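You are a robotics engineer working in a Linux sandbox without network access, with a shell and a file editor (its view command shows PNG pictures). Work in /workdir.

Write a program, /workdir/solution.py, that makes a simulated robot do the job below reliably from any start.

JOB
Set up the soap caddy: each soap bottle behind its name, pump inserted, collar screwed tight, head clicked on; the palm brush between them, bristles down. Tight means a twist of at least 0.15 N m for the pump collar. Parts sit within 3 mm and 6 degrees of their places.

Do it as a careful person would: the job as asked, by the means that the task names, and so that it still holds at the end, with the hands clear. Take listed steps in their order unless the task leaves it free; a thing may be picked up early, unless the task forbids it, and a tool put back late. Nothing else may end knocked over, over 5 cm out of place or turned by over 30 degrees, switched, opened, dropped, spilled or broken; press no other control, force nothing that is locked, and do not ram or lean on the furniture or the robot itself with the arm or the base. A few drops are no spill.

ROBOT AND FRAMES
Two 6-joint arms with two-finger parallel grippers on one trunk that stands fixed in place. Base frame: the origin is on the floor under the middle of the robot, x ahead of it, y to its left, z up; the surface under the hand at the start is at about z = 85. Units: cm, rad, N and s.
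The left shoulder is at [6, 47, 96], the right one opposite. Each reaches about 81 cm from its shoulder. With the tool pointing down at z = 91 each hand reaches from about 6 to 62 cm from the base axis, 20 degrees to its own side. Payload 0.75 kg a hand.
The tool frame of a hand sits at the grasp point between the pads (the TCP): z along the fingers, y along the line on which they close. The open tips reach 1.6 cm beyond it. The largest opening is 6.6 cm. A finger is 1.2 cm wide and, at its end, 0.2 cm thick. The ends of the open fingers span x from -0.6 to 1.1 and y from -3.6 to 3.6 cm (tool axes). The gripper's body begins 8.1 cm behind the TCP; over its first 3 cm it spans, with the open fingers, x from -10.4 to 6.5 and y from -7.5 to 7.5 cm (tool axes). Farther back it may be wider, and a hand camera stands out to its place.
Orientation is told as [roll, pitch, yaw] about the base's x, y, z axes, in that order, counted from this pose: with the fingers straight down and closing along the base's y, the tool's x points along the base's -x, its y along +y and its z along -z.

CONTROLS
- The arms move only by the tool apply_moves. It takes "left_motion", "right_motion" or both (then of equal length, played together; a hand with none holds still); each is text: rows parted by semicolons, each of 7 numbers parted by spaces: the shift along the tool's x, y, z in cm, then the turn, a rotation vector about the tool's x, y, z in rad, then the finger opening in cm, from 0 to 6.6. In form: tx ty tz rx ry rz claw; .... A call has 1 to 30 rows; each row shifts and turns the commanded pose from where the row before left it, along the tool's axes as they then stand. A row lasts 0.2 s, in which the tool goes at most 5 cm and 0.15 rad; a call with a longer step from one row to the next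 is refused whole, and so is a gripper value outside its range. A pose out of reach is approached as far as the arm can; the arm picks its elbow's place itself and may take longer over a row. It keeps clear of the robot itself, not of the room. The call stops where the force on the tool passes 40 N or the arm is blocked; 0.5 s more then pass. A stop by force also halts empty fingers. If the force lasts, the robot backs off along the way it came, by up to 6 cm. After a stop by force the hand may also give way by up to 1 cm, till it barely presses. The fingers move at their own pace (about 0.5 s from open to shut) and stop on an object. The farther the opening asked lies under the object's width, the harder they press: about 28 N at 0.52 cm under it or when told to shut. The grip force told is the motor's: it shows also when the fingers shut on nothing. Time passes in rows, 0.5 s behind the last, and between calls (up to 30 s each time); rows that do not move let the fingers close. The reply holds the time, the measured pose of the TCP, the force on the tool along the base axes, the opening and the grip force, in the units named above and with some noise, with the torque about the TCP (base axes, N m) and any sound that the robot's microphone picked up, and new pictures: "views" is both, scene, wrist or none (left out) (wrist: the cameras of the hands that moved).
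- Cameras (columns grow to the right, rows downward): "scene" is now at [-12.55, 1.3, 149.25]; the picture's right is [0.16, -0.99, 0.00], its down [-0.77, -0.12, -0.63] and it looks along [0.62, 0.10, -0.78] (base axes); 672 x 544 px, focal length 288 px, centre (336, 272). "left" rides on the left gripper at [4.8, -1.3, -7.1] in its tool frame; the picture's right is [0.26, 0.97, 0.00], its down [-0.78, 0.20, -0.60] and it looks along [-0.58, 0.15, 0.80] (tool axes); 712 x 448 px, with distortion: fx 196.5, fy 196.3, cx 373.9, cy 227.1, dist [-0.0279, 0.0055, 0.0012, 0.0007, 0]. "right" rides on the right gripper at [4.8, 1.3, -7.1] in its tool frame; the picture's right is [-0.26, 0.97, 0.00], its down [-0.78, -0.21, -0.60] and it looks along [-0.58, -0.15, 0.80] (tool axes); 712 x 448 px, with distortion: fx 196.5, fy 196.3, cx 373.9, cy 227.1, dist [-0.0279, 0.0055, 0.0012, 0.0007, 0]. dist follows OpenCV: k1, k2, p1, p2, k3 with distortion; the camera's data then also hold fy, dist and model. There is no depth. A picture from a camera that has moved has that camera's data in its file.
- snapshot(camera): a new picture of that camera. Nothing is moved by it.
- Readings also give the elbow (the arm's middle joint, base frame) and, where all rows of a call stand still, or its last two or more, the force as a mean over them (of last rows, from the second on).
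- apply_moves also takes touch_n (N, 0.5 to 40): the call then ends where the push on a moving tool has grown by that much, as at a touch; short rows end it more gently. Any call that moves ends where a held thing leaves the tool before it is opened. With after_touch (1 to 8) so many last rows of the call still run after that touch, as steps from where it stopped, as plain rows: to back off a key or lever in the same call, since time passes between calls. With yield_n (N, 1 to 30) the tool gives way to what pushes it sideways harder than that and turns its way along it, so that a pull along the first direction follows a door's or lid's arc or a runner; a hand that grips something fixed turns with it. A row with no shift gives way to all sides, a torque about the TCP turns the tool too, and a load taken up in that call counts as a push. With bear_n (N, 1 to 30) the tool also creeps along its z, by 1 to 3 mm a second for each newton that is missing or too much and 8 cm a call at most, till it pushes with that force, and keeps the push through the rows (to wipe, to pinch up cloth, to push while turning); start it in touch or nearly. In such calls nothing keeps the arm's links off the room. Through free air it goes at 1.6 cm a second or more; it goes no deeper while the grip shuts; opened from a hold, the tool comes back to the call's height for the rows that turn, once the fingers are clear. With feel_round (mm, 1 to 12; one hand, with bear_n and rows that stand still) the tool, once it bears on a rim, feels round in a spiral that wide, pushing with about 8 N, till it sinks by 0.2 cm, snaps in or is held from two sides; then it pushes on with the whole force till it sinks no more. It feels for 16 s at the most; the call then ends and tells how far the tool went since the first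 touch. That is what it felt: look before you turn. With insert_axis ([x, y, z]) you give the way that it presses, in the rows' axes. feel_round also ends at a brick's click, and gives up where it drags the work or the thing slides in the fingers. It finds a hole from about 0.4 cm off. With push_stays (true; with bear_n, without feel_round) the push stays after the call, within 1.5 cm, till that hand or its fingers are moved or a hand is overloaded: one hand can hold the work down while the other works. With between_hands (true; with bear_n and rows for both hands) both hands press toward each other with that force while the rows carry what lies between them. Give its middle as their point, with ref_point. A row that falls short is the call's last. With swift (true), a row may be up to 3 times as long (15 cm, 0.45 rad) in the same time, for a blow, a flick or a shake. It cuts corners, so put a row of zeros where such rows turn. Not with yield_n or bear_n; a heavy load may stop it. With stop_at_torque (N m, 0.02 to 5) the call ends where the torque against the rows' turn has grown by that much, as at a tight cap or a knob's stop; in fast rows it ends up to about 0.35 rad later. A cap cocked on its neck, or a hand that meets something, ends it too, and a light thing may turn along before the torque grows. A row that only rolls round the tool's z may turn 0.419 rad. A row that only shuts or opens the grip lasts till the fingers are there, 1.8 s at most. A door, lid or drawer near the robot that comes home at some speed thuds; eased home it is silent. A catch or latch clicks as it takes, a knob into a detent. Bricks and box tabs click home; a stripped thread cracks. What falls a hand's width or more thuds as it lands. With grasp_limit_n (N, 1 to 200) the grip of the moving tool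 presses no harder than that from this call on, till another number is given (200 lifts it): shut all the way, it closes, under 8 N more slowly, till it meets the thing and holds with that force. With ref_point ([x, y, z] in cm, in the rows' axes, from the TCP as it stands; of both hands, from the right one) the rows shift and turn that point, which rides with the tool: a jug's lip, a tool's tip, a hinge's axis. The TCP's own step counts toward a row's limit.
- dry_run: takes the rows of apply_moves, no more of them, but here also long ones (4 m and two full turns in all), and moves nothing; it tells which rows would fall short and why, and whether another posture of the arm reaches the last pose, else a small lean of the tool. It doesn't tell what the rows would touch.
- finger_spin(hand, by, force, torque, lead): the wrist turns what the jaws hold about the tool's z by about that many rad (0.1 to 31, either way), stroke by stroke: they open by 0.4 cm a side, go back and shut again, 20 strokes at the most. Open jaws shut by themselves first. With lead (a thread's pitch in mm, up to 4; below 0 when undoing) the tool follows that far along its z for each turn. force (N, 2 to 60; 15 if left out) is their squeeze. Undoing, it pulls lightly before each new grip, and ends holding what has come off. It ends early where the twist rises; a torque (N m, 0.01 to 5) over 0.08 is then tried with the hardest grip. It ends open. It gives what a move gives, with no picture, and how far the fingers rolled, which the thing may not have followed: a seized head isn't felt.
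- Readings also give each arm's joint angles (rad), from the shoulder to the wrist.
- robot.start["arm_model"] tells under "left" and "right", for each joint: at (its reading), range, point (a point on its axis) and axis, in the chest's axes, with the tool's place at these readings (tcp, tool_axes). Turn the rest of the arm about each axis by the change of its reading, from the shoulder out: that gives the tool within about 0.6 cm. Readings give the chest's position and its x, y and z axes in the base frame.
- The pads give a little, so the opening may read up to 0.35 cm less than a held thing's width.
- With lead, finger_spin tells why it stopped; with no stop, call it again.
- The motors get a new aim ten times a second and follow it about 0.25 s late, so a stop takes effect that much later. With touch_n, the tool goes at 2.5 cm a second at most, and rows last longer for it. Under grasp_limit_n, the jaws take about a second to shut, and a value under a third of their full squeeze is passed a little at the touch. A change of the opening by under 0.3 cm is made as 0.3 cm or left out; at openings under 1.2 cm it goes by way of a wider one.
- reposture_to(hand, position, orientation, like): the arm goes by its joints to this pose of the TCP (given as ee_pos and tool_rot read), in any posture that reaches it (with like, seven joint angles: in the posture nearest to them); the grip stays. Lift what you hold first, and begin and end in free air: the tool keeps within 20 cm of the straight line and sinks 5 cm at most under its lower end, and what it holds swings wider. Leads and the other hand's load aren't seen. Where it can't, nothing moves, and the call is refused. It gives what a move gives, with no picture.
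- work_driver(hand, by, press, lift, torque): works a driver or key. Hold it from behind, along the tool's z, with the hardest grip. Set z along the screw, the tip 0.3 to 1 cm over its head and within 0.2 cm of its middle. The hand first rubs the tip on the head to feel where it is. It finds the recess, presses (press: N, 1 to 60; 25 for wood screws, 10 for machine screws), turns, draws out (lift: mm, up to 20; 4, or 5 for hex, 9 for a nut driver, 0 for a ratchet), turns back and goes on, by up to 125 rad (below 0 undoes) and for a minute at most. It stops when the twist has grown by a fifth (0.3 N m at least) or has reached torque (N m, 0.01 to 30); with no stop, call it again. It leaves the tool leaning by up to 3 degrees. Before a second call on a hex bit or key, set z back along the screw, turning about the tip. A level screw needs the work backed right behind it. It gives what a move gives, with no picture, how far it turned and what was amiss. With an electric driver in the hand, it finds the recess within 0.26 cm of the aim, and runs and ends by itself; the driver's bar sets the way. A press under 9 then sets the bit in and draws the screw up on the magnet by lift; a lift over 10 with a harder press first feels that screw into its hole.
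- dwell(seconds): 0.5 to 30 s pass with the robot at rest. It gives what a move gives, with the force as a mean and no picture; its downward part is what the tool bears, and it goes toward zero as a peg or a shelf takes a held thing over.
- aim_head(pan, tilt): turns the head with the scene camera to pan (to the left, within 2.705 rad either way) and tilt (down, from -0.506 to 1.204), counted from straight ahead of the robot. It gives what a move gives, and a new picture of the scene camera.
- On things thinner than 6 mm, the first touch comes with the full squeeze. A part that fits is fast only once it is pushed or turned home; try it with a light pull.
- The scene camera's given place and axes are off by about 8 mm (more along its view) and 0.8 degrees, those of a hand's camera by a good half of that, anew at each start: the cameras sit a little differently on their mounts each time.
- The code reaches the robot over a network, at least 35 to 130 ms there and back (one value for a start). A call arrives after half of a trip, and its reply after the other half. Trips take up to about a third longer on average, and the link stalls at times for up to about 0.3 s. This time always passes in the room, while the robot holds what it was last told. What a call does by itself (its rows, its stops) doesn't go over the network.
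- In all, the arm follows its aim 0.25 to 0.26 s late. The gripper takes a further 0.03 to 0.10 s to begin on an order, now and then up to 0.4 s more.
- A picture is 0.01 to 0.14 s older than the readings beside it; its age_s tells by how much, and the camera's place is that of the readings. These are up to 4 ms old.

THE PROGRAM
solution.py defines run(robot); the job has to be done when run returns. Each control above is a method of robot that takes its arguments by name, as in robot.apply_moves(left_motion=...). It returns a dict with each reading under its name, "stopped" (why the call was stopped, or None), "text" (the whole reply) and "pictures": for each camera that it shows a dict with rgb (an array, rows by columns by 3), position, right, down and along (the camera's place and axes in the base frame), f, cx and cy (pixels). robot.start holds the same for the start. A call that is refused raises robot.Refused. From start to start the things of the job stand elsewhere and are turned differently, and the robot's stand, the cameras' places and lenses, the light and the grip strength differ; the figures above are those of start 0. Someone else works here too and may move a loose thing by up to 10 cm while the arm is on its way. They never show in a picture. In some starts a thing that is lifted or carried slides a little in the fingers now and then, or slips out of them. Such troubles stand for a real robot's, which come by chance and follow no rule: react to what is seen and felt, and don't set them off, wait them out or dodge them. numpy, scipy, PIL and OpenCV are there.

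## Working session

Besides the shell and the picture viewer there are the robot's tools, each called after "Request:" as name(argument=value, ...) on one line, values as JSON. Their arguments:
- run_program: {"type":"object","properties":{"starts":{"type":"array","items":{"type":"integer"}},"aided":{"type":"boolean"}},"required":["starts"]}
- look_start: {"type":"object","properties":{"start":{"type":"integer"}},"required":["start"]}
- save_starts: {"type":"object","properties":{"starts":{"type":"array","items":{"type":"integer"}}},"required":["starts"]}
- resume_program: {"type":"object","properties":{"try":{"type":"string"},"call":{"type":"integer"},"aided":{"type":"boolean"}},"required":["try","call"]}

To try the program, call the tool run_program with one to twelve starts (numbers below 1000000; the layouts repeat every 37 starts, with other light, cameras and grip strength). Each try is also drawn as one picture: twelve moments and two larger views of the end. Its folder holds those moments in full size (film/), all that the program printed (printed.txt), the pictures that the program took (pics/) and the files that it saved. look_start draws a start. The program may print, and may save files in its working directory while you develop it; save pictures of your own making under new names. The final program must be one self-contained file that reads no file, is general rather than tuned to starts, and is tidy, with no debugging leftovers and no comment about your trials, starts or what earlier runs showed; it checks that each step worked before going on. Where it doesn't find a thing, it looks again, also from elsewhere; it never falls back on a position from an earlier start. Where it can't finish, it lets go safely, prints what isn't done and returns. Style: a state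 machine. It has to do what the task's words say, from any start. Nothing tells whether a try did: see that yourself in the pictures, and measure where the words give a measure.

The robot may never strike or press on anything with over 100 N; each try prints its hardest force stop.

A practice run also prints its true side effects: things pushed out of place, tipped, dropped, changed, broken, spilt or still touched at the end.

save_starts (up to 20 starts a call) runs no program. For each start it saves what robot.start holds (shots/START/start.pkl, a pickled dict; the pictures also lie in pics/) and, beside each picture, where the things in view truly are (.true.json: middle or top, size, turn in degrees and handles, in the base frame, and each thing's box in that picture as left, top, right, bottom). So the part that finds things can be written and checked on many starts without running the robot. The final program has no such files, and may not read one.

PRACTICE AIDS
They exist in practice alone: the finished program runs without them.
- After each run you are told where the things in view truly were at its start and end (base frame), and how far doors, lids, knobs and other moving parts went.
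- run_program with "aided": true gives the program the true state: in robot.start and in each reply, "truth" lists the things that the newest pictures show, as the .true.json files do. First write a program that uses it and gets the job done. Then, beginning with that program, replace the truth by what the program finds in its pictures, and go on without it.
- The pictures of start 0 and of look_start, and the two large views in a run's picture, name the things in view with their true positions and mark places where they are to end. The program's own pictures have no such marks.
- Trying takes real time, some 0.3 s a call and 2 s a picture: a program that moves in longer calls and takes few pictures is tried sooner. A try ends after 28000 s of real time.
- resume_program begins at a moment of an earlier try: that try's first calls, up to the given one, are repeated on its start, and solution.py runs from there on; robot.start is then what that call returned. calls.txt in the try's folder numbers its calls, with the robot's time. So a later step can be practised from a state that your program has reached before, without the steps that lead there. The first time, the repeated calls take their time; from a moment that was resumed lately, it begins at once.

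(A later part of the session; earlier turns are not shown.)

```bash
cd /workdir; cat src/b_arm.py
```

```text
# ---------------------------------------------------------------- arms

MOVING_JOINTS = [0, 1, 3, 4, 5, 6]
JOINT_PLAY = np.radians([0.32, 0.72, 0.40, 0.14, 0.14, 0.16])
JOINT_STIFFNESS = np.array([50.0, 265.0, 250.0, 40.0, 60.0, 15.0])
OPEN, SHUT = 6.6, 0.3
# Cross sections of a finger: z, least and most x, and its inner and outer face beyond half the opening.
FINGER = np.array([[1.6, -0.35, 0.9, 0.0, 0.3], [-1.5, -1.3, 1.7, 0.2, 1.5], [-4.0, -2.1, 2.3, 0.4, 2.6],
                   [-5.2, -2.5, 3.0, 0.5, 2.9], [-6.0, -2.4, 2.7, 0.55, 2.9], [-8.1, -2.4, 2.5, 0.55, 2.9]])


class Setback(Exception):
    """A step did not go as planned."""


class Shortfall(Setback):
    """A hand touched nothing, but did not get to where it was sent."""


def finger_corners(section, gap, side):
    z, least, most, inner, outer = section
    return np.array([[x, side * (gap / 2 + y), z] for x in (least, most) for y in (inner, outer)])


class Arm:
    """Kinematics and motion of one arm. Poses are true poses; joints are as the motors read them."""

    def __init__(self, robot, name):
        self.robot, self.name = robot, name
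        model = robot.start["arm_model"][name]
        shoulder, elbow, wrist = np.array(model["point"])[[1, 3, 5]]
        self.shoulder = shoulder + robot.start["chest position"]
        self.side, self.sense = np.sign(shoulder[1]), np.sign(model["axis"][0][2])
        self.upper, self.fore, self.hand = norm(elbow - shoulder), norm(wrist - elbow), norm(model["tcp"] - wrist)
        self.bend = np.arctan2(cross(UP, elbow - shoulder) @ model["axis"][1], (elbow - shoulder)[2]) - model["at"][1]
        self.limits = np.array(model["range"])[MOVING_JOINTS]
        point, axes = self.chain(np.array(model["at"])[MOVING_JOINTS])[:2]
        camera = View(robot.start["pictures"][name])
        self.given_mount = (camera.position - point) @ axes, axes.T @ camera.axes
        # Joint offsets, shift of the arm's foot, shift and turn of the camera on its mount.
        self.errors = np.zeros(15)
        self.opening, self.partner, self.heard, self.mishaps, self.whites = OPEN, None, "", [], []
        self.read(robot.start)
        self.forget_command()
        self.view_in(robot.start)

    # Kinematics, for one set of joint angles or for arrays of them

    def chain(self, joints):
        """The TCP's pose and the joints' pivots and axes for exact joint angles."""
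        waist, shoulder, elbow, twist, pitch, roll = np.moveaxis(joints, -1, 0)
        base = about_z(self.sense * waist)
        forearm = base @ about_y(shoulder + elbow) @ about_z(self.sense * twist)
        tool = forearm @ about_y(pitch) @ about_z(self.sense * roll)
        elbow_at = self.shoulder + self.upper * (base @ about_y(shoulder + self.bend))[..., 2]
        wrist_at = elbow_at + self.fore * forearm[..., 2]
        pivots = np.broadcast_arrays(self.shoulder, self.shoulder, elbow_at, wrist_at, wrist_at, wrist_at)
        hinges = (self.sense * base[..., 2], base[..., 1], base[..., 1],
                  self.sense * forearm[..., 2], forearm[..., 1], self.sense * tool[..., 2])
        return wrist_at + self.hand * tool[..., 2], tool, np.stack(pivots, -2), np.stack(hinges, -2)

    def true_chain(self, joints):
        point, axes, pivots, hinges = self.chain(joints + self.errors[:6])
        return point + self.errors[6:9], axes, pivots + self.errors[6:9], hinges

    def pose(self, joints=None):
        return self.true_chain(self.joints if joints is None else joints)[:2]

    def mount(self):
        return self.given_mount[0] + self.errors[9:12], turn(self.errors[12:15]) @ self.given_mount[1]

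    def camera_pose(self, joints):
        (point, axes), (offset, rotation) = self.pose(joints), self.mount()
        return point + axes @ offset, axes @ rotation

    def reach(self, wrist):
        """The first three exact joint angles that take the wrist to a point, or as near as it gets."""
        x, y, z = np.moveaxis(wrist - self.shoulder, -1, 0)
        cosine = (x * x + y * y + z * z - self.upper ** 2 - self.fore ** 2) / (2 * self.upper * self.fore)
        fold = np.arccos(np.clip(cosine, -1, 1))
        raised = np.arctan2(np.hypot(x, y), z) - np.arctan2(self.fore * np.sin(fold), self.upper + self.fore * np.cos(fold))
        return self.sense * np.arctan2(y, x), raised - self.bend, fold + self.bend

    def solve(self, points, axes, seed=np.zeros(6)):
        """Joint paths through rows of poses, with the wrist turning on smoothly from the seed."""
        waist, shoulder, elbow = self.reach(points - self.errors[6:9] - self.hand * axes[..., 2])
        wrist = inverse(about_z(self.sense * waist) @ about_y(shoulder + elbow)) @ axes

        def continued(angles, first, period):
            return np.unwrap(np.concatenate([np.full_like(angles[..., :1], first), angles], -1), period=period)[..., 1:]

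        bearing = self.sense * np.arctan2(wrist[..., 1, 2], wrist[..., 0, 2])
        twist = continued(bearing, seed[3], np.pi)
        pitch = np.arccos(np.clip(wrist[..., 2, 2], -1, 1)) * np.cos(twist - bearing)
        roll = self.sense * np.arctan2(wrist[..., 2, 1], -wrist[..., 2, 0]) + twist - bearing
        return np.stack([waist, shoulder, elbow, twist, pitch, continued(roll, seed[5], 2 * np.pi)], -1) - self.errors[:6]

    def postures(self, points, axes, seed=np.zeros(6)):
        """Joints for poses that do not follow one another."""
        return self.solve(points[..., None, :], axes[..., None, :, :], seed)[..., 0, :]

    def strain(self, joints):
        """How awkward postures are: zero at ease, more where motions have failed, infinite where the arm cannot work."""
        room = np.minimum(joints - self.limits[:, 0], self.limits[:, 1] - joints).min(-1)
        elbow, pitch = joints[..., 2], np.abs(joints[..., 4] + self.errors[4] / 2) - abs(self.errors[4] / 2)
        awkward = ramp(room, 0.4, 0.1) + 3 * ramp(elbow, 1.0, 0.4) ** 2 + 2 * ramp(pitch, 0.5, 0.15) ** 2
        for mishap in self.mishaps:
            awkward = awkward + 1.5 * ramp(np.linalg.norm(joints - mishap, axis=-1), 0.8, 0.2)
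        return np.where((room > 0.06) & (elbow > 0.46) & (pitch > 0.2), awkward, np.inf)

    def heading_to(self, point):
        return np.arctan2(point[..., 1] - self.shoulder[1], point[..., 0] - self.shoulder[0])

    def line(self, point, axes, seed=None, step=1.0):
        """Joint path along a straight line to a pose."""
        seed = self.joints if seed is None else seed
        at, at_axes = self.pose(seed)
        rotation = turn_vector(axes @ at_axes.T)
        count = int(max(1, np.ceil(norm(point - at) / step), np.ceil(norm(rotation) / 0.1)))
        shares = np.arange(1, count + 1)[:, None] / count
        path = self.solve(at + shares * (point - at), Rotation.from_rotvec(shares * rotation).as_matrix() @ at_axes, seed)
        if norm(self.pose(path[-1])[0] - point) > 0.5 or np.abs(np.diff(np.vstack([seed, path]), axis=0)).max() > 0.7:
            raise Setback("the arm cannot follow a straight line here")
        return path

    def sweep(self, start, goal):
        """Joint path that turns all joints evenly to the goal. Through a straight wrist, only its pitch changes."""
        stops, path = [start, goal], []
        if start[4] * goal[4] < 0:
            straight = start + (goal - start) * start[4] / (start[4] - goal[4])
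            stops[1:1] = [straight + 0.22 * np.sign(end[4]) * np.eye(6)[4] for end in stops]
        for first, last in zip(stops, stops[1:]):
            points, axes = self.pose(np.linspace(first, last, 7))
            size = max(np.linalg.norm(np.diff(points, axis=0), axis=1).max() / 3.5,
                       np.linalg.norm(turn_vector(axes[1:] @ inverse(axes[:-1])), axis=1).max() / 0.11)
            count = int(max(1, np.ceil(6 * size), np.ceil(np.abs(last - first).max() / 0.15)))
            path.append(np.linspace(first, last, count + 1)[1:])
        return np.vstack(path)

    # Readings

    def read(self, reply):
        self.reply, name = reply, self.name
        self.gap = reply[name + "_finger_gap"]
        self.force = np.array(reply.get(name + "_mean force", reply[name + "_wrist_force"]))
        self.torque = np.array(reply[name + "_ft_torque"])
        self.joints = np.array(reply[name + "_joint angles"])[MOVING_JOINTS]
        if self.joints[2] > 0.7:
            wrist = reply[name + "_ee_pos"] - self.hand * self.chain(self.joints)[1][:, 2]
            self.joints[:3] = (self.joints[:3] + self.reach(wrist)) / 2

    def note(self, reply):
        """Take in the reply to a motion; it is a setback if that was cut short."""
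        self.read(reply)
        self.partner.read(reply)
        self.heard += str(reply.get("heard", ""))
        if reply["stopped"] or "out of reach" in reply["text"]:
            if "left the tool" not in reply["text"]:
                self.mishaps.append(self.goal)
            self.forget_command()
            raise Setback(reply["stopped"]) if reply["stopped"] else Shortfall(f"the {self.name} hand fell short")
        return reply

    def call(self, rows, **options):
        return self.note(self.robot.apply_moves(**{self.name + "_motion": ";".join(rows)}, **options))

    def view_in(self, reply):
        """The hand camera's view in a reply, with the hand's own fingers struck from it."""
        view = View(reply["pictures"][self.name], self.whites[:10])
        self.whites.append(view.white)
        view.arm, view.joints = self, self.joints
        view.position, view.axes = self.camera_pose(self.joints)
        point, axes = self.pose()
        for side, (near, far) in product((-1, 1), zip(FINGER, FINGER[1:])):
            corners = np.vstack([finger_corners(section, self.gap, side) for section in np.linspace(near, far, 6)])
            view.free[view.cover(point + corners @ axes.T, 4)] = 0
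        self.lens = view
        return view

    def look(self):
        return self.view_in(self.call([f"0 0 0 0 0 0 {self.opening:.2f}"], views="wrist"))

    # Motion. The command is the goal, plus the lag that the joints' friction takes up, plus a load.

    def send(self, rows):
        for first in range(0, len(rows), 30):
            self.call(rows[first:first + 30])

    def forget_command(self):
        self.goal, self.lag, self.load, self.run = self.joints, np.zeros(6), np.zeros(6), np.zeros(6)

    def rows(self, aims):
        """Rows that take the command through these joint angles."""
        points, axes = self.chain(np.array(aims))[:2]
        rows = []
        for shift, frame, rotation in zip(np.diff(points, axis=0), axes, turn_vector(inverse(axes[:-1]) @ axes[1:])):
            count = int(max(1, np.ceil(norm(shift) / 4.8), np.ceil(norm(rotation) / 0.145)))
            for k in range(count):
                values = *(shift @ frame @ turn(rotation * k / count) / count), *rotation / count, self.opening
                rows.append(" ".join(f"{value:.5f}" for value in values))
        return rows

    def anchor(self):
        """Count on from where the arm has got to, so that its sag is made up for."""
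        slack = np.clip(self.goal + self.lag - self.joints, -JOINT_PLAY, JOINT_PLAY)
        self.goal, self.lag = self.joints, np.where(np.abs(self.run) > 0.03, self.lag, slack)

    def follow(self, path, rest=0, touching=False, push=0.0):
        """Run along a joint path, bearing down with a push in newtons."""
        if not touching:
            self.anchor()
        aims = [self.goal + self.lag + self.load]
        for joints in path:
            step = np.where(np.abs(joints - self.goal) > 0.0008, joints - self.goal, 0.0)
            self.lag = np.where(step != 0, np.sign(step) * JOINT_PLAY, self.lag)
            self.goal, self.run = self.goal + step, np.where(step * self.run < 0, 0.0, self.run) + step
            point, _, pivots, hinges = self.true_chain(self.goal)
            self.load = -push * cross(hinges, point - pivots)[:, 2] / 100 / JOINT_STIFFNESS
            aims.append(self.goal + self.lag + self.load)
        self.send(self.rows(aims + aims[-1:] * rest))

    def travel(self, path):
        """Run along a long joint path. A straight wrist is crossed from rest, by the pitch joint alone."""
        path = path[np.r_[np.abs(path[:-1, 4]) > 0.2, True]]
        for stretch in np.split(path, np.flatnonzero(path[1:, 4] * path[:-1, 4] < 0) + 1):
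            if stretch[0, 4] * self.joints[4] < 0.02:
                self.follow(np.linspace(self.joints, np.r_[self.joints[:4], stretch[0, 4], self.joints[5]], 5)[1:])
            self.follow(stretch)
        (point, axes), (goal, goal_axes) = self.pose(), self.pose(path[-1])
        if norm(point - goal) > 2.5 or norm(turn_vector(axes @ goal_axes.T)) > 0.2:
            raise Shortfall(f"the {self.name} hand has not arrived")

    def relax(self):
        """Take the command back to where the arm is, so that it presses on nothing."""
        aims = np.linspace(self.goal + self.lag + self.load, self.joints, 3)
        self.forget_command()
        self.send(self.rows(aims))

    def settle(self, point, axes, level=0.1, height=0.2, tries=5):
        """Creep up on a pose till the readings agree with it."""
        for _ in range(tries):
            at, at_axes = self.pose()
            if norm((at - point)[:2]) < level and abs((at - point)[2]) < height and norm(turn_vector(axes @ at_axes.T)) < 0.02:
                break
            self.follow(self.line(point, axes), rest=1)

    def grip(self, opening):
        self.opening = opening
        self.send([f"0 0 0 0 0 0 {opening:.2f}"] * 3)
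```

```bash
cd /workdir; cat src/c_things.py
```

```text
# ---------------------------------------------------------------- things

class Colour(NamedTuple):
    """Log ratios of red and of blue to green, the brightness at which it starts, and a telling channel mix."""
    red: tuple
    blue: tuple
    bright: tuple
    mix: tuple = (0.25, 0.5, 0.25)


WHITE = Colour((-0.1, 0.16), (-0.24, 0.08), (85, 130))
CHROME = Colour((-0.25, 0.3), (-0.4, 0.2), (65, 115))
GREEN = Colour((-1.5, -0.35), (-0.75, -0.25), (30, 50), (-1.5, 1.5, 0.0))
ORANGE = Colour((0.36, 0.8), (-2.0, -0.68), (50, 80), (1.0, 0.0, -1.0))
YELLOW = Colour((0.02, 0.26), (-1.1, -0.62), (60, 90), (0.5, 0.5, -1.0))
WOOD = Colour((0.16, 0.36), (-0.58, -0.28), (42, 68), (1.0, 0.0, -1.25))


class Shape:
    """A body of revolution (heights and radii) with boxes on it (middle and half size), in its own axes.

    rings: edges on its end faces (height, radius, and whether the face lies inside or outside).
    two_way: it may be darker or brighter than what is behind it. bright_top: only its top stands out."""

    def __init__(self, colour, profile=(), boxes=(), rings=(), two_way=False, bright_top=False):
        self.colour, self.rings, self.two_way, self.bright_top = colour, rings, two_way, bright_top
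        self.boxes = np.array(boxes, float).reshape(-1, 2, 3)
        self.profile = np.array([(profile[0][0], 0), *profile, (profile[-1][0], 0)] if profile else []).reshape(-1, 2)
        around = np.linspace(0, 2 * np.pi, 12, endpoint=False)
        self.pieces = [np.vstack([circle(z, r, around) for z, r in np.linspace(a, b, int(norm(b - a) / 1.5) + 2)])
                       for a, b in zip(self.profile, self.profile[1:]) if b[0] > a[0]]
        self.pieces += [box_points(middle, half, 1.5) for middle, half in self.boxes]
        self.skin = np.unique(np.vstack(self.pieces).round(3), axis=0)
        self.height = self.skin[:, 2].max()
        self.radius = np.linalg.norm(self.skin[:, :2], axis=1).max()

    def distance(self, points):
        """Signed distance of points from the surface."""
        nearest = np.full(len(points), np.inf)
        if len(self.profile):
            flat = np.c_[points[:, 2], np.hypot(points[:, 0], points[:, 1])]
            offsets, edges = flat[:, None] - self.profile[:-1], np.diff(self.profile, axis=0)
            share = np.clip((offsets * edges).sum(-1) / (edges ** 2).sum(-1), 0, 1)
            nearest = np.sqrt(((offsets - share[..., None] * edges) ** 2).sum(-1).min(1))
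            nearest[flat[:, 1] < np.interp(flat[:, 0], *self.profile.T, left=-1, right=-1)] *= -1
        for middle, half in self.boxes:
            beyond = np.abs(points - middle) - half
            nearest = np.minimum(nearest, np.linalg.norm(np.maximum(beyond, 0), axis=1) + np.minimum(beyond.max(1), 0))
        return nearest

    def outline(self, eye, step):
        """Points, tangents and outward directions of the edges that show from the eye."""
        rings = [arc(z, r, np.arange(0, 2 * np.pi, step / r), (0, way)) for z, r, way in self.rings
                 if self.bright_top or unit(eye - z * UP)[2] * (z - self.height / 2) > 0.1]
        parts = [box_outline(eye, middle, half, step, self.bright_top) for middle, half in self.boxes]
        if self.bright_top:
            return join(parts + rings)
        points, tangents, outward = join(parts + list(revolved_outline(self.profile, eye, step)))
        beside, sight = points + 0.12 * outward, unit(eye - points)
        line = beside[:, None] + np.linspace(-1, 1, 41)[:, None] ** 3 * 11 * sight[:, None]
        bare = self.distance(line.reshape(-1, 3)).reshape(line.shape[:2]).min(1) > 0
        return join([(points[bare], tangents[bare], outward[bare])] + rings)


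def join(outlines):
    return tuple(np.vstack(column) for column in zip([NOTHING] * 3, *outlines))


def circle(z, radius, angles):
    return np.c_[radius * np.cos(angles), radius * np.sin(angles), np.full(len(angles), z)]


def arc(z, radius, angles, normal):
    return circle(z, radius, angles), circle(0, 1, angles + np.pi / 2), circle(*normal, angles)


def box_points(middle, half, step):
    """Points on the faces of a box."""
    grid = np.stack(np.meshgrid(*[np.linspace(-1, 1, int(2 * size / step) + 2) for size in half]), -1).reshape(-1, 3)
    return middle + grid[np.abs(grid).max(1) > 0.999] * half


def box_outline(eye, middle, half, step, whole_top):
    """The silhouette of a box, and if asked all edges of its top face."""
    eye, parts = eye - middle, []
    for a in range(3):
        b, c = (a + 1) % 3, (a + 2) % 3
        along = np.arange(-half[a] + step * 0.7, half[a] - step / 2, step)
        for sign_b, sign_c in ((-1, -1), (-1, 1), (1, -1), (1, 1)):
            corner = sign_b * np.eye(3)[b] + sign_c * np.eye(3)[c]
            on_top = whole_top and corner[2] > 0
            if on_top or (sign_b * eye[b] > half[b]) != (sign_c * eye[c] > half[c]):
                parts.append(np.broadcast_arrays(middle + corner * half + along[:, None] * np.eye(3)[a],
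                                                 np.eye(3)[a], unit(corner - on_top * UP)))
    return join(parts)


def revolved_outline(profile, eye, step):
    edges = np.diff(profile, axis=0)
    normals = unit(np.c_[-edges[:, 1], edges[:, 0]])
    away, toward = norm(eye[:2]), np.arctan2(eye[1], eye[0])
    for k, ((z, r), edge, (lift, flare)) in enumerate(zip(profile, edges, normals)):
        cosine = (r - lift * (eye[2] - z) / flare) / away if flare > 1e-3 else 2.0
        if abs(cosine) < 1:
            shares = np.arange(step / 2, norm(edge), step)[:, None] / norm(edge)
            for angle in toward + np.array([[-1], [1]]) * np.arccos(cosine):
                along = circle(*edge, angle)
                yield (circle(z, r, angle) + shares * along, np.repeat(unit(along), len(shares), 0),
                       np.repeat(circle(lift, flare, angle), len(shares), 0))
        if k:
            angles = np.arange(0, 2 * np.pi, step / r)
            sight = eye - circle(z, r, angles)
            below, above = ((circle(*normal, angles) * sight).sum(1) > 0 for normal in normals[k - 1:k + 1])
            yield arc(z, r, angles[below != above], unit(normals[k - 1] + normals[k]))


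BOTTLE_PROFILE = [(0.0, 2.5), (0.15, 2.6), (8.3, 2.6), (9.35, 2.48), (10.2, 1.3), (11.48, 1.3), (11.58, 1.2)]
SHAPES = {
    "caddy": Shape(WHITE, boxes=[[(0, 0, 1.55), (10.98, 3.49, 1.39)]], bright_top=True),
    "stand": Shape(WHITE, boxes=[[(0, 0, 0.25), (5.5, 3.0, 0.25)], [(0, 0, 9.1), (5.5, 1.8, 0.3)],
                                 [(5.3, 0, 4.6), (0.2, 1.8, 4.3)], [(-5.3, 0, 4.6), (0.2, 1.8, 4.3)]], two_way=True),
    "scrubber": Shape(YELLOW, boxes=[[(0, 0, 3.0), (7.9, 2.6, 0.6)], [(0, 0, 5.9), (6.0, 1.1, 2.3)]]),
    "dish bottle": Shape(GREEN, BOTTLE_PROFILE),
    "hand bottle": Shape(ORANGE, BOTTLE_PROFILE),
    "brush": Shape(WOOD, [(0.0, 2.05), (3.1, 2.25), (4.25, 1.2), (4.6, 1.2), (5.9, 1.65), (6.9, 1.6), (7.4, 1.0)]),
    "collar": Shape(CHROME, [(0.0, 1.7), (1.8, 1.7)], rings=[(1.8, 1.68, 1), (1.8, 0.58, -1)], bright_top=True),
    "fallen collar": Shape(CHROME, [(0.0, 1.7), (1.8, 1.7)], two_way=True,
                           rings=[(1.8, 1.68, 1), (1.8, 0.58, -1), (0.0, 1.68, 1), (0.0, 1.42, -1)]),
    "head": Shape(WHITE, [(0.0, 1.19), (2.0, 1.19), (2.19, 1.0)], [[(2.28, 0, 1.7), (1.3, 0.38, 0.32)]],
                  rings=[(0.0, 0.63, -1)], two_way=True),
    "insert": Shape(WHITE, [(0.0, 0.31), (4.7, 0.31), (5.7, 0.75), (8.5, 0.75), (8.5, 1.25), (8.8, 1.25),
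                            (8.8, 0.55), (12.0, 0.55), (12.1, 0.46)], two_way=True),
}


class Thing:
    """A thing's kind and pose (the middle of its foot, and its axes), and the things that it carries."""

    turned = 0.0       # how far it has been screwed on
    fast = False       # screwed tight or clicked on
    set_aside = False  # taken from its place to be worked on
    unseen = 0         # how many close looks in a row have missed it
    seat = None        # where its foot belongs in the thing that carries it
    trace = None       # its outline as it showed when a hand took it

    def __init__(self, kind, foot, axes=np.eye(3), fallen=False):
        self.kind, self.foot, self.axes, self.fallen = kind, np.array(foot, float), axes, fallen
        self.carries = []

    def entry_in(self, table):
        return table.get("fallen " * self.fallen + self.kind, table.get(self.kind))

    @property
    def shape(self):
        return self.entry_in(SHAPES)

    def at(self, local):
        return self.foot + np.asarray(local, float) @ self.axes.T

    def local(self, points):
        return (points - self.foot) @ self.axes

    def on_axis(self, height):
        return self.at([0, 0, height])

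    def middle(self):
        return self.on_axis(self.shape.height / 2)

    def tilt(self):
        return float(np.arccos(np.clip(self.axes[2, 2], -1, 1)))

    def family(self):
        return [self] + [thing for child in self.carries for thing in child.family()]

    def part(self, kind):
        return next((thing for thing in self.family() if thing.kind == kind), None)

    def part_at(self, seat):
        return next((part for part in self.carries if norm(part.seat - seat) < 1.5), None)

    def place(self, foot, axes):
        """Give the thing a new pose; what it carries goes along, and back to the middle of its seat."""
        for child in self.carries:
            child.place(foot + axes @ child.seat, axes @ self.axes.T @ child.axes)
        self.foot, self.axes = foot, axes

    def straighten(self, foot):
        self.place(foot, about_z(np.arctan2(self.axes[1, 0], self.axes[0, 0]) * bool(len(self.shape.boxes))))

    def take(self, part, seat):
        """Carry a part, upright, in a seat."""
        self.carries = [other for other in self.carries if other is not part] + [part]
        part.seat, part.fallen = np.array(seat, float), False
        part.straighten(self.at(seat))

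    def moved(self, shift=(0, 0, 0), rotation=np.eye(3), pivot=None):
        """A bare copy, shifted, and turned about a height on its axis."""
        other, centre = copy(self), self.middle() if pivot is None else self.on_axis(pivot)
        other.foot, other.axes, other.carries = centre + shift + rotation @ (self.foot - centre), rotation @ self.axes, []
        return other

    def cover(self, view):
        """Mask of the pixels that the thing takes up in a view."""
        return np.any([view.cover(self.at(piece), 2) for piece in self.shape.pieces], 0)

    def distance(self, points, within):
        """Signed distance of points from the thing, capped at a limit."""
        local, distances = self.local(points), np.zeros(points.shape[:-1]) + within
        near = ((np.hypot(local[..., 0], local[..., 1]) < self.shape.radius + within)
                & (np.abs(local[..., 2] - self.shape.height / 2) < self.shape.height / 2 + within))
        distances[near] = np.minimum(self.shape.distance(local[near]), distances[near])
        return distances

    def outline(self, view, others=(), step=None):
        """The edges that show in a view, less those that other things hide."""
        step = step or max(0.1, min(0.4, self.shape.radius / 8))
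        edges = self.trace or self.shape.outline(self.local(view.position), step)
        points, tangents, outward = (part @ self.axes.T for part in edges)
        points = points + self.foot
        sight = view.position - points
        depths = np.minimum(0.2 + np.linspace(0, 5, 56) ** 2, np.linalg.norm(sight, axis=1)[:, None])
        line = (points + 0.1 * outward)[:, None] + depths[..., None] * unit(sight)[:, None]
        # Below its middle, chrome mirrors the counter and does not stand out from it.
        bare = (points[:, 2] > self.middle()[2] - 0.3) | (self.shape.colour is not CHROME)
        for other in others:
            bare &= other.distance(line, 0.2).min(1) > 0.1
        return points[bare], tangents[bare], outward[bare]


# ---------------------------------------------------------------- fitting things to pictures

def find_edges(image, pixels, normals, reach, two_way):
    """Strongest fall (or change) of the image along each normal: the edge pixels and their contrast."""
    steps = np.arange(-reach - 1.5, reach + 1.51, 0.5)
    profile = sample(image, pixels[:, None] + steps[None, :, None] * normals[:, None])
    fall, steps = profile[:, :-4] - profile[:, 4:], steps[2:-2]
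    if two_way:
        fall = np.sqrt(np.mean(fall ** 2, -1))
    peaks = fall[:, 1:-1] * (fall[:, 1:-1] >= np.maximum(fall[:, :-2], fall[:, 2:]))
    rows, best = np.arange(len(pixels)), np.argmax(peaks * np.exp(-0.5 * (steps[1:-1] / reach) ** 2), 1)
    before, peak, after = (fall[rows, best + k] for k in range(3))
    shift = steps[best + 1] + 0.25 * np.clip((before - after) / np.minimum(before - 2 * peak + after, -1e-6), -2, 2)
    return pixels + shift[:, None] * normals, peaks[rows, best]


def in_picture(view, outline):
    """The part of an outline that is in a picture, thinned out to what its pixels resolve."""
    spaced = np.unique((view.project(outline[0]) / 1.5).round() @ [10000, 1], return_index=True)[1]
    return [part[spaced[view.sees(outline[0][spaced])]] for part in outline]


def match_edges(view, thing, others, reach, contrast=10):
    """Match a thing's outline to edges. Returns its points with their edge pixels and normals, and how many are in view."""
    points, tangents, outward = in_picture(view, thing.outline(view, others))
    pixels, normals = view.outline(points, tangents, outward)
    two_way = thing.shape.two_way or bool(thing.trace)
    edges, strength = find_edges(view.colour if two_way else view.tint(thing.shape.colour), pixels, normals, reach, two_way)
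    good = (strength > contrast) & (sample(view.free, edges) > 0.99)
    return (points[good], edges[good], normals[good]), len(points)


def misfit_of(view, points, edges, normals):
    """How many pixels each point lies outside its edge, and the gradient of that in space."""
    pixels = view.project(points)
    gradient = [((view.project(points + 0.01 * axis) - pixels) * normals).sum(1) * 100 for axis in np.eye(3)]
    return ((pixels - edges) * normals).sum(1), np.stack(gradient, 1)


def traced(thing, view):
    """A bare copy of a thing, with an outline that is bent to the edges which it shows in a view."""
    points, tangents, outward = in_picture(view, thing.outline(view, thing.family()[1:], 0.06))
    pixels, normals = view.outline(points, tangents, outward)
    edges, strength = find_edges(view.colour, pixels, normals, 4, True)
    misfit, gradient = misfit_of(view, points, edges, normals)
    points = points - gradient * (misfit / (gradient ** 2).sum(1))[:, None]
    good = (strength > 12) & ((sample(view.grain(0.3), edges) * doubled(*normals.T)).sum(1) > 0.15)
    other = thing.moved()
    other.trace = thing.local(points[good]), tangents[good] @ thing.axes, outward[good] @ thing.axes
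    return other


def robust_weights(misfit, scale):
    return 1.0 / (1.0 + (misfit / scale) ** 2)


def uncovered(view, things):
    """The usable part of a picture, less what these things take up."""
    free = view.free.copy()
    for thing in things:
        free[thing.cover(view)] = 0
    return free


def search(view, free, trials, extent):
    """Shift trial poses of a thing over a level range. Returns scored poses, best first, that don't overlap."""
    shape, distance = trials[0].shape, norm(trials[0].middle() - view.position)
    pixel = distance / view.focal[0]
    step = max(min(0.4, max(extent) / 15), shape.radius / 12 * min(1, max(extent) / 4), 1.3 * pixel)
    shifts = np.array(list(product(*(step * np.arange(-(size // step), size // step + 1) for size in extent), [0])))
    like, blur, edgewise = view.likeness(shape.colour), max(0.7, 0.5 * step / pixel), trials[0].fallen
    field, body = (view.grain(0.6 * blur) if edgewise else -slope_of(like, blur)) * free[..., None], like * free
    found = []
    for trial in trials:
        points, _, outward = trial.outline(view)
        core = (points - 0.3 * outward)[::max(1, len(points) // 14)]
        fill = sample(body, view.project(core + shifts[:, None])).mean(1)
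        hopeful, fill = shifts[fill > 0.2], fill[fill > 0.2]
        tiles = np.round(hopeful / (distance / (3 if edgewise else 6))) @ [1000, 1, 0]
        for tile in np.unique(tiles):
            group = hopeful[tiles == tile]
            outline = trial.moved(group.mean(0)).outline(view, step=max(2.5 * pixel, shape.radius / 10))
            if len(outline[0]) < 6:
                continue
            pixels = view.project(outline[0] + (group - group.mean(0))[:, None])
            normals = view.outline(*outline)[1]
            falls = (sample(field, pixels) * (doubled(*normals.T) if edgewise else normals)).sum(-1)
            scores = 0.8 * np.clip(falls, -0.5, 0.9).mean(1) + 0.2 * fill[tiles == tile]
            found += [(scores[k], trial, group[k]) for k in np.argsort(-scores)[:25]]
    best = []
    for score, trial, shift in sorted(found, key=lambda entry: -entry[0])[:1500]:
        if len(best) < 6 and all(norm(trial.middle() + shift - other.middle()) > 3.0 for _, other in best):
            best.append((float(score), trial.moved(shift)))
    return best


def support(thing, views, others):
    """How well the views bear a pose out, from 0 to 1: by its edges, its colour, and how much of it they show."""
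    edges, colours = [], []
    for view in views:
        outline = in_picture(view, thing.outline(view, others, 0.15))
        pixels, normals = view.outline(*outline)
        misses = np.linalg.norm(find_edges(view.colour, pixels, normals, 3, True)[0] - pixels, axis=1)
        edges.append((sample(view.grain(0.3), pixels) * doubled(*normals.T)).sum(1) * robust_weights(misses, 1.5))
        colours.append(sample(view.likeness(thing.shape.colour), view.project(outline[0] - 0.3 * outline[2])))
    shown = np.concatenate(edges).size + 1e-6
    enough = np.mean([min(1.0, 4 * len(seen) / len(thing.outline(view, (), 0.15)[0])) for seen, view in zip(edges, views)])
    return np.concatenate(edges).sum() / shown * ramp(np.concatenate(colours).sum() / shown, 0.0, 0.4) * min(1.0, 1.4 * enough)


def narrowing(first):
    """How many pixels away edges are sought, round by round."""
    return [reach for reach in (18, 13, 9, 6, 4, 3, 2, 2) if reach <= first]


def fit(thing, views, others, spread, frame=np.eye(3), pivot=None, reaches=narrowing(6)):
    """Settle a copy of a thing on the edges in the views. Returns the share of its outline that fits, and the copy.

    spread: how far it may shift along, and turn about, the frame's axes; it turns about the height pivot.
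    The share is low if the last view disagrees, since the thing may have been moved after the others."""
    spread = np.r_[spread, 0.3] + 1e-5
    change, share = np.zeros(7), 0.0
    for reach in reaches:
        normal, pull, seen, met = np.diag(spread ** -2.0), change / spread ** 2, 0, 0
        centre = thing.middle() if pivot is None else thing.on_axis(pivot)
        for view in views:
            matches, count = match_edges(view, thing, others, reach)
            points, (misfit, gradient) = matches[0], misfit_of(view, *matches)
            misfit = misfit + change[6]
            jacobian = np.c_[gradient @ frame, cross(points - centre, gradient) @ frame, np.ones(len(points))]
            weighted = jacobian.T * robust_weights(misfit, reach / 3) * 0.5
            normal, pull = normal + weighted @ jacobian, pull + weighted @ misfit
            seen, met = seen + count, met + (np.abs(misfit) < 1.3).sum()
        step = -np.linalg.solve(normal, pull)
        thing = thing.moved(frame @ step[:3], turn(frame @ step[3:6]), pivot)
        latest = (np.abs(misfit) < 1.3).sum() / count if count > 25 else 1.0
        change, share = change + step, min(met / max(seen, 25), latest + 0.2)
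    return share, thing
```

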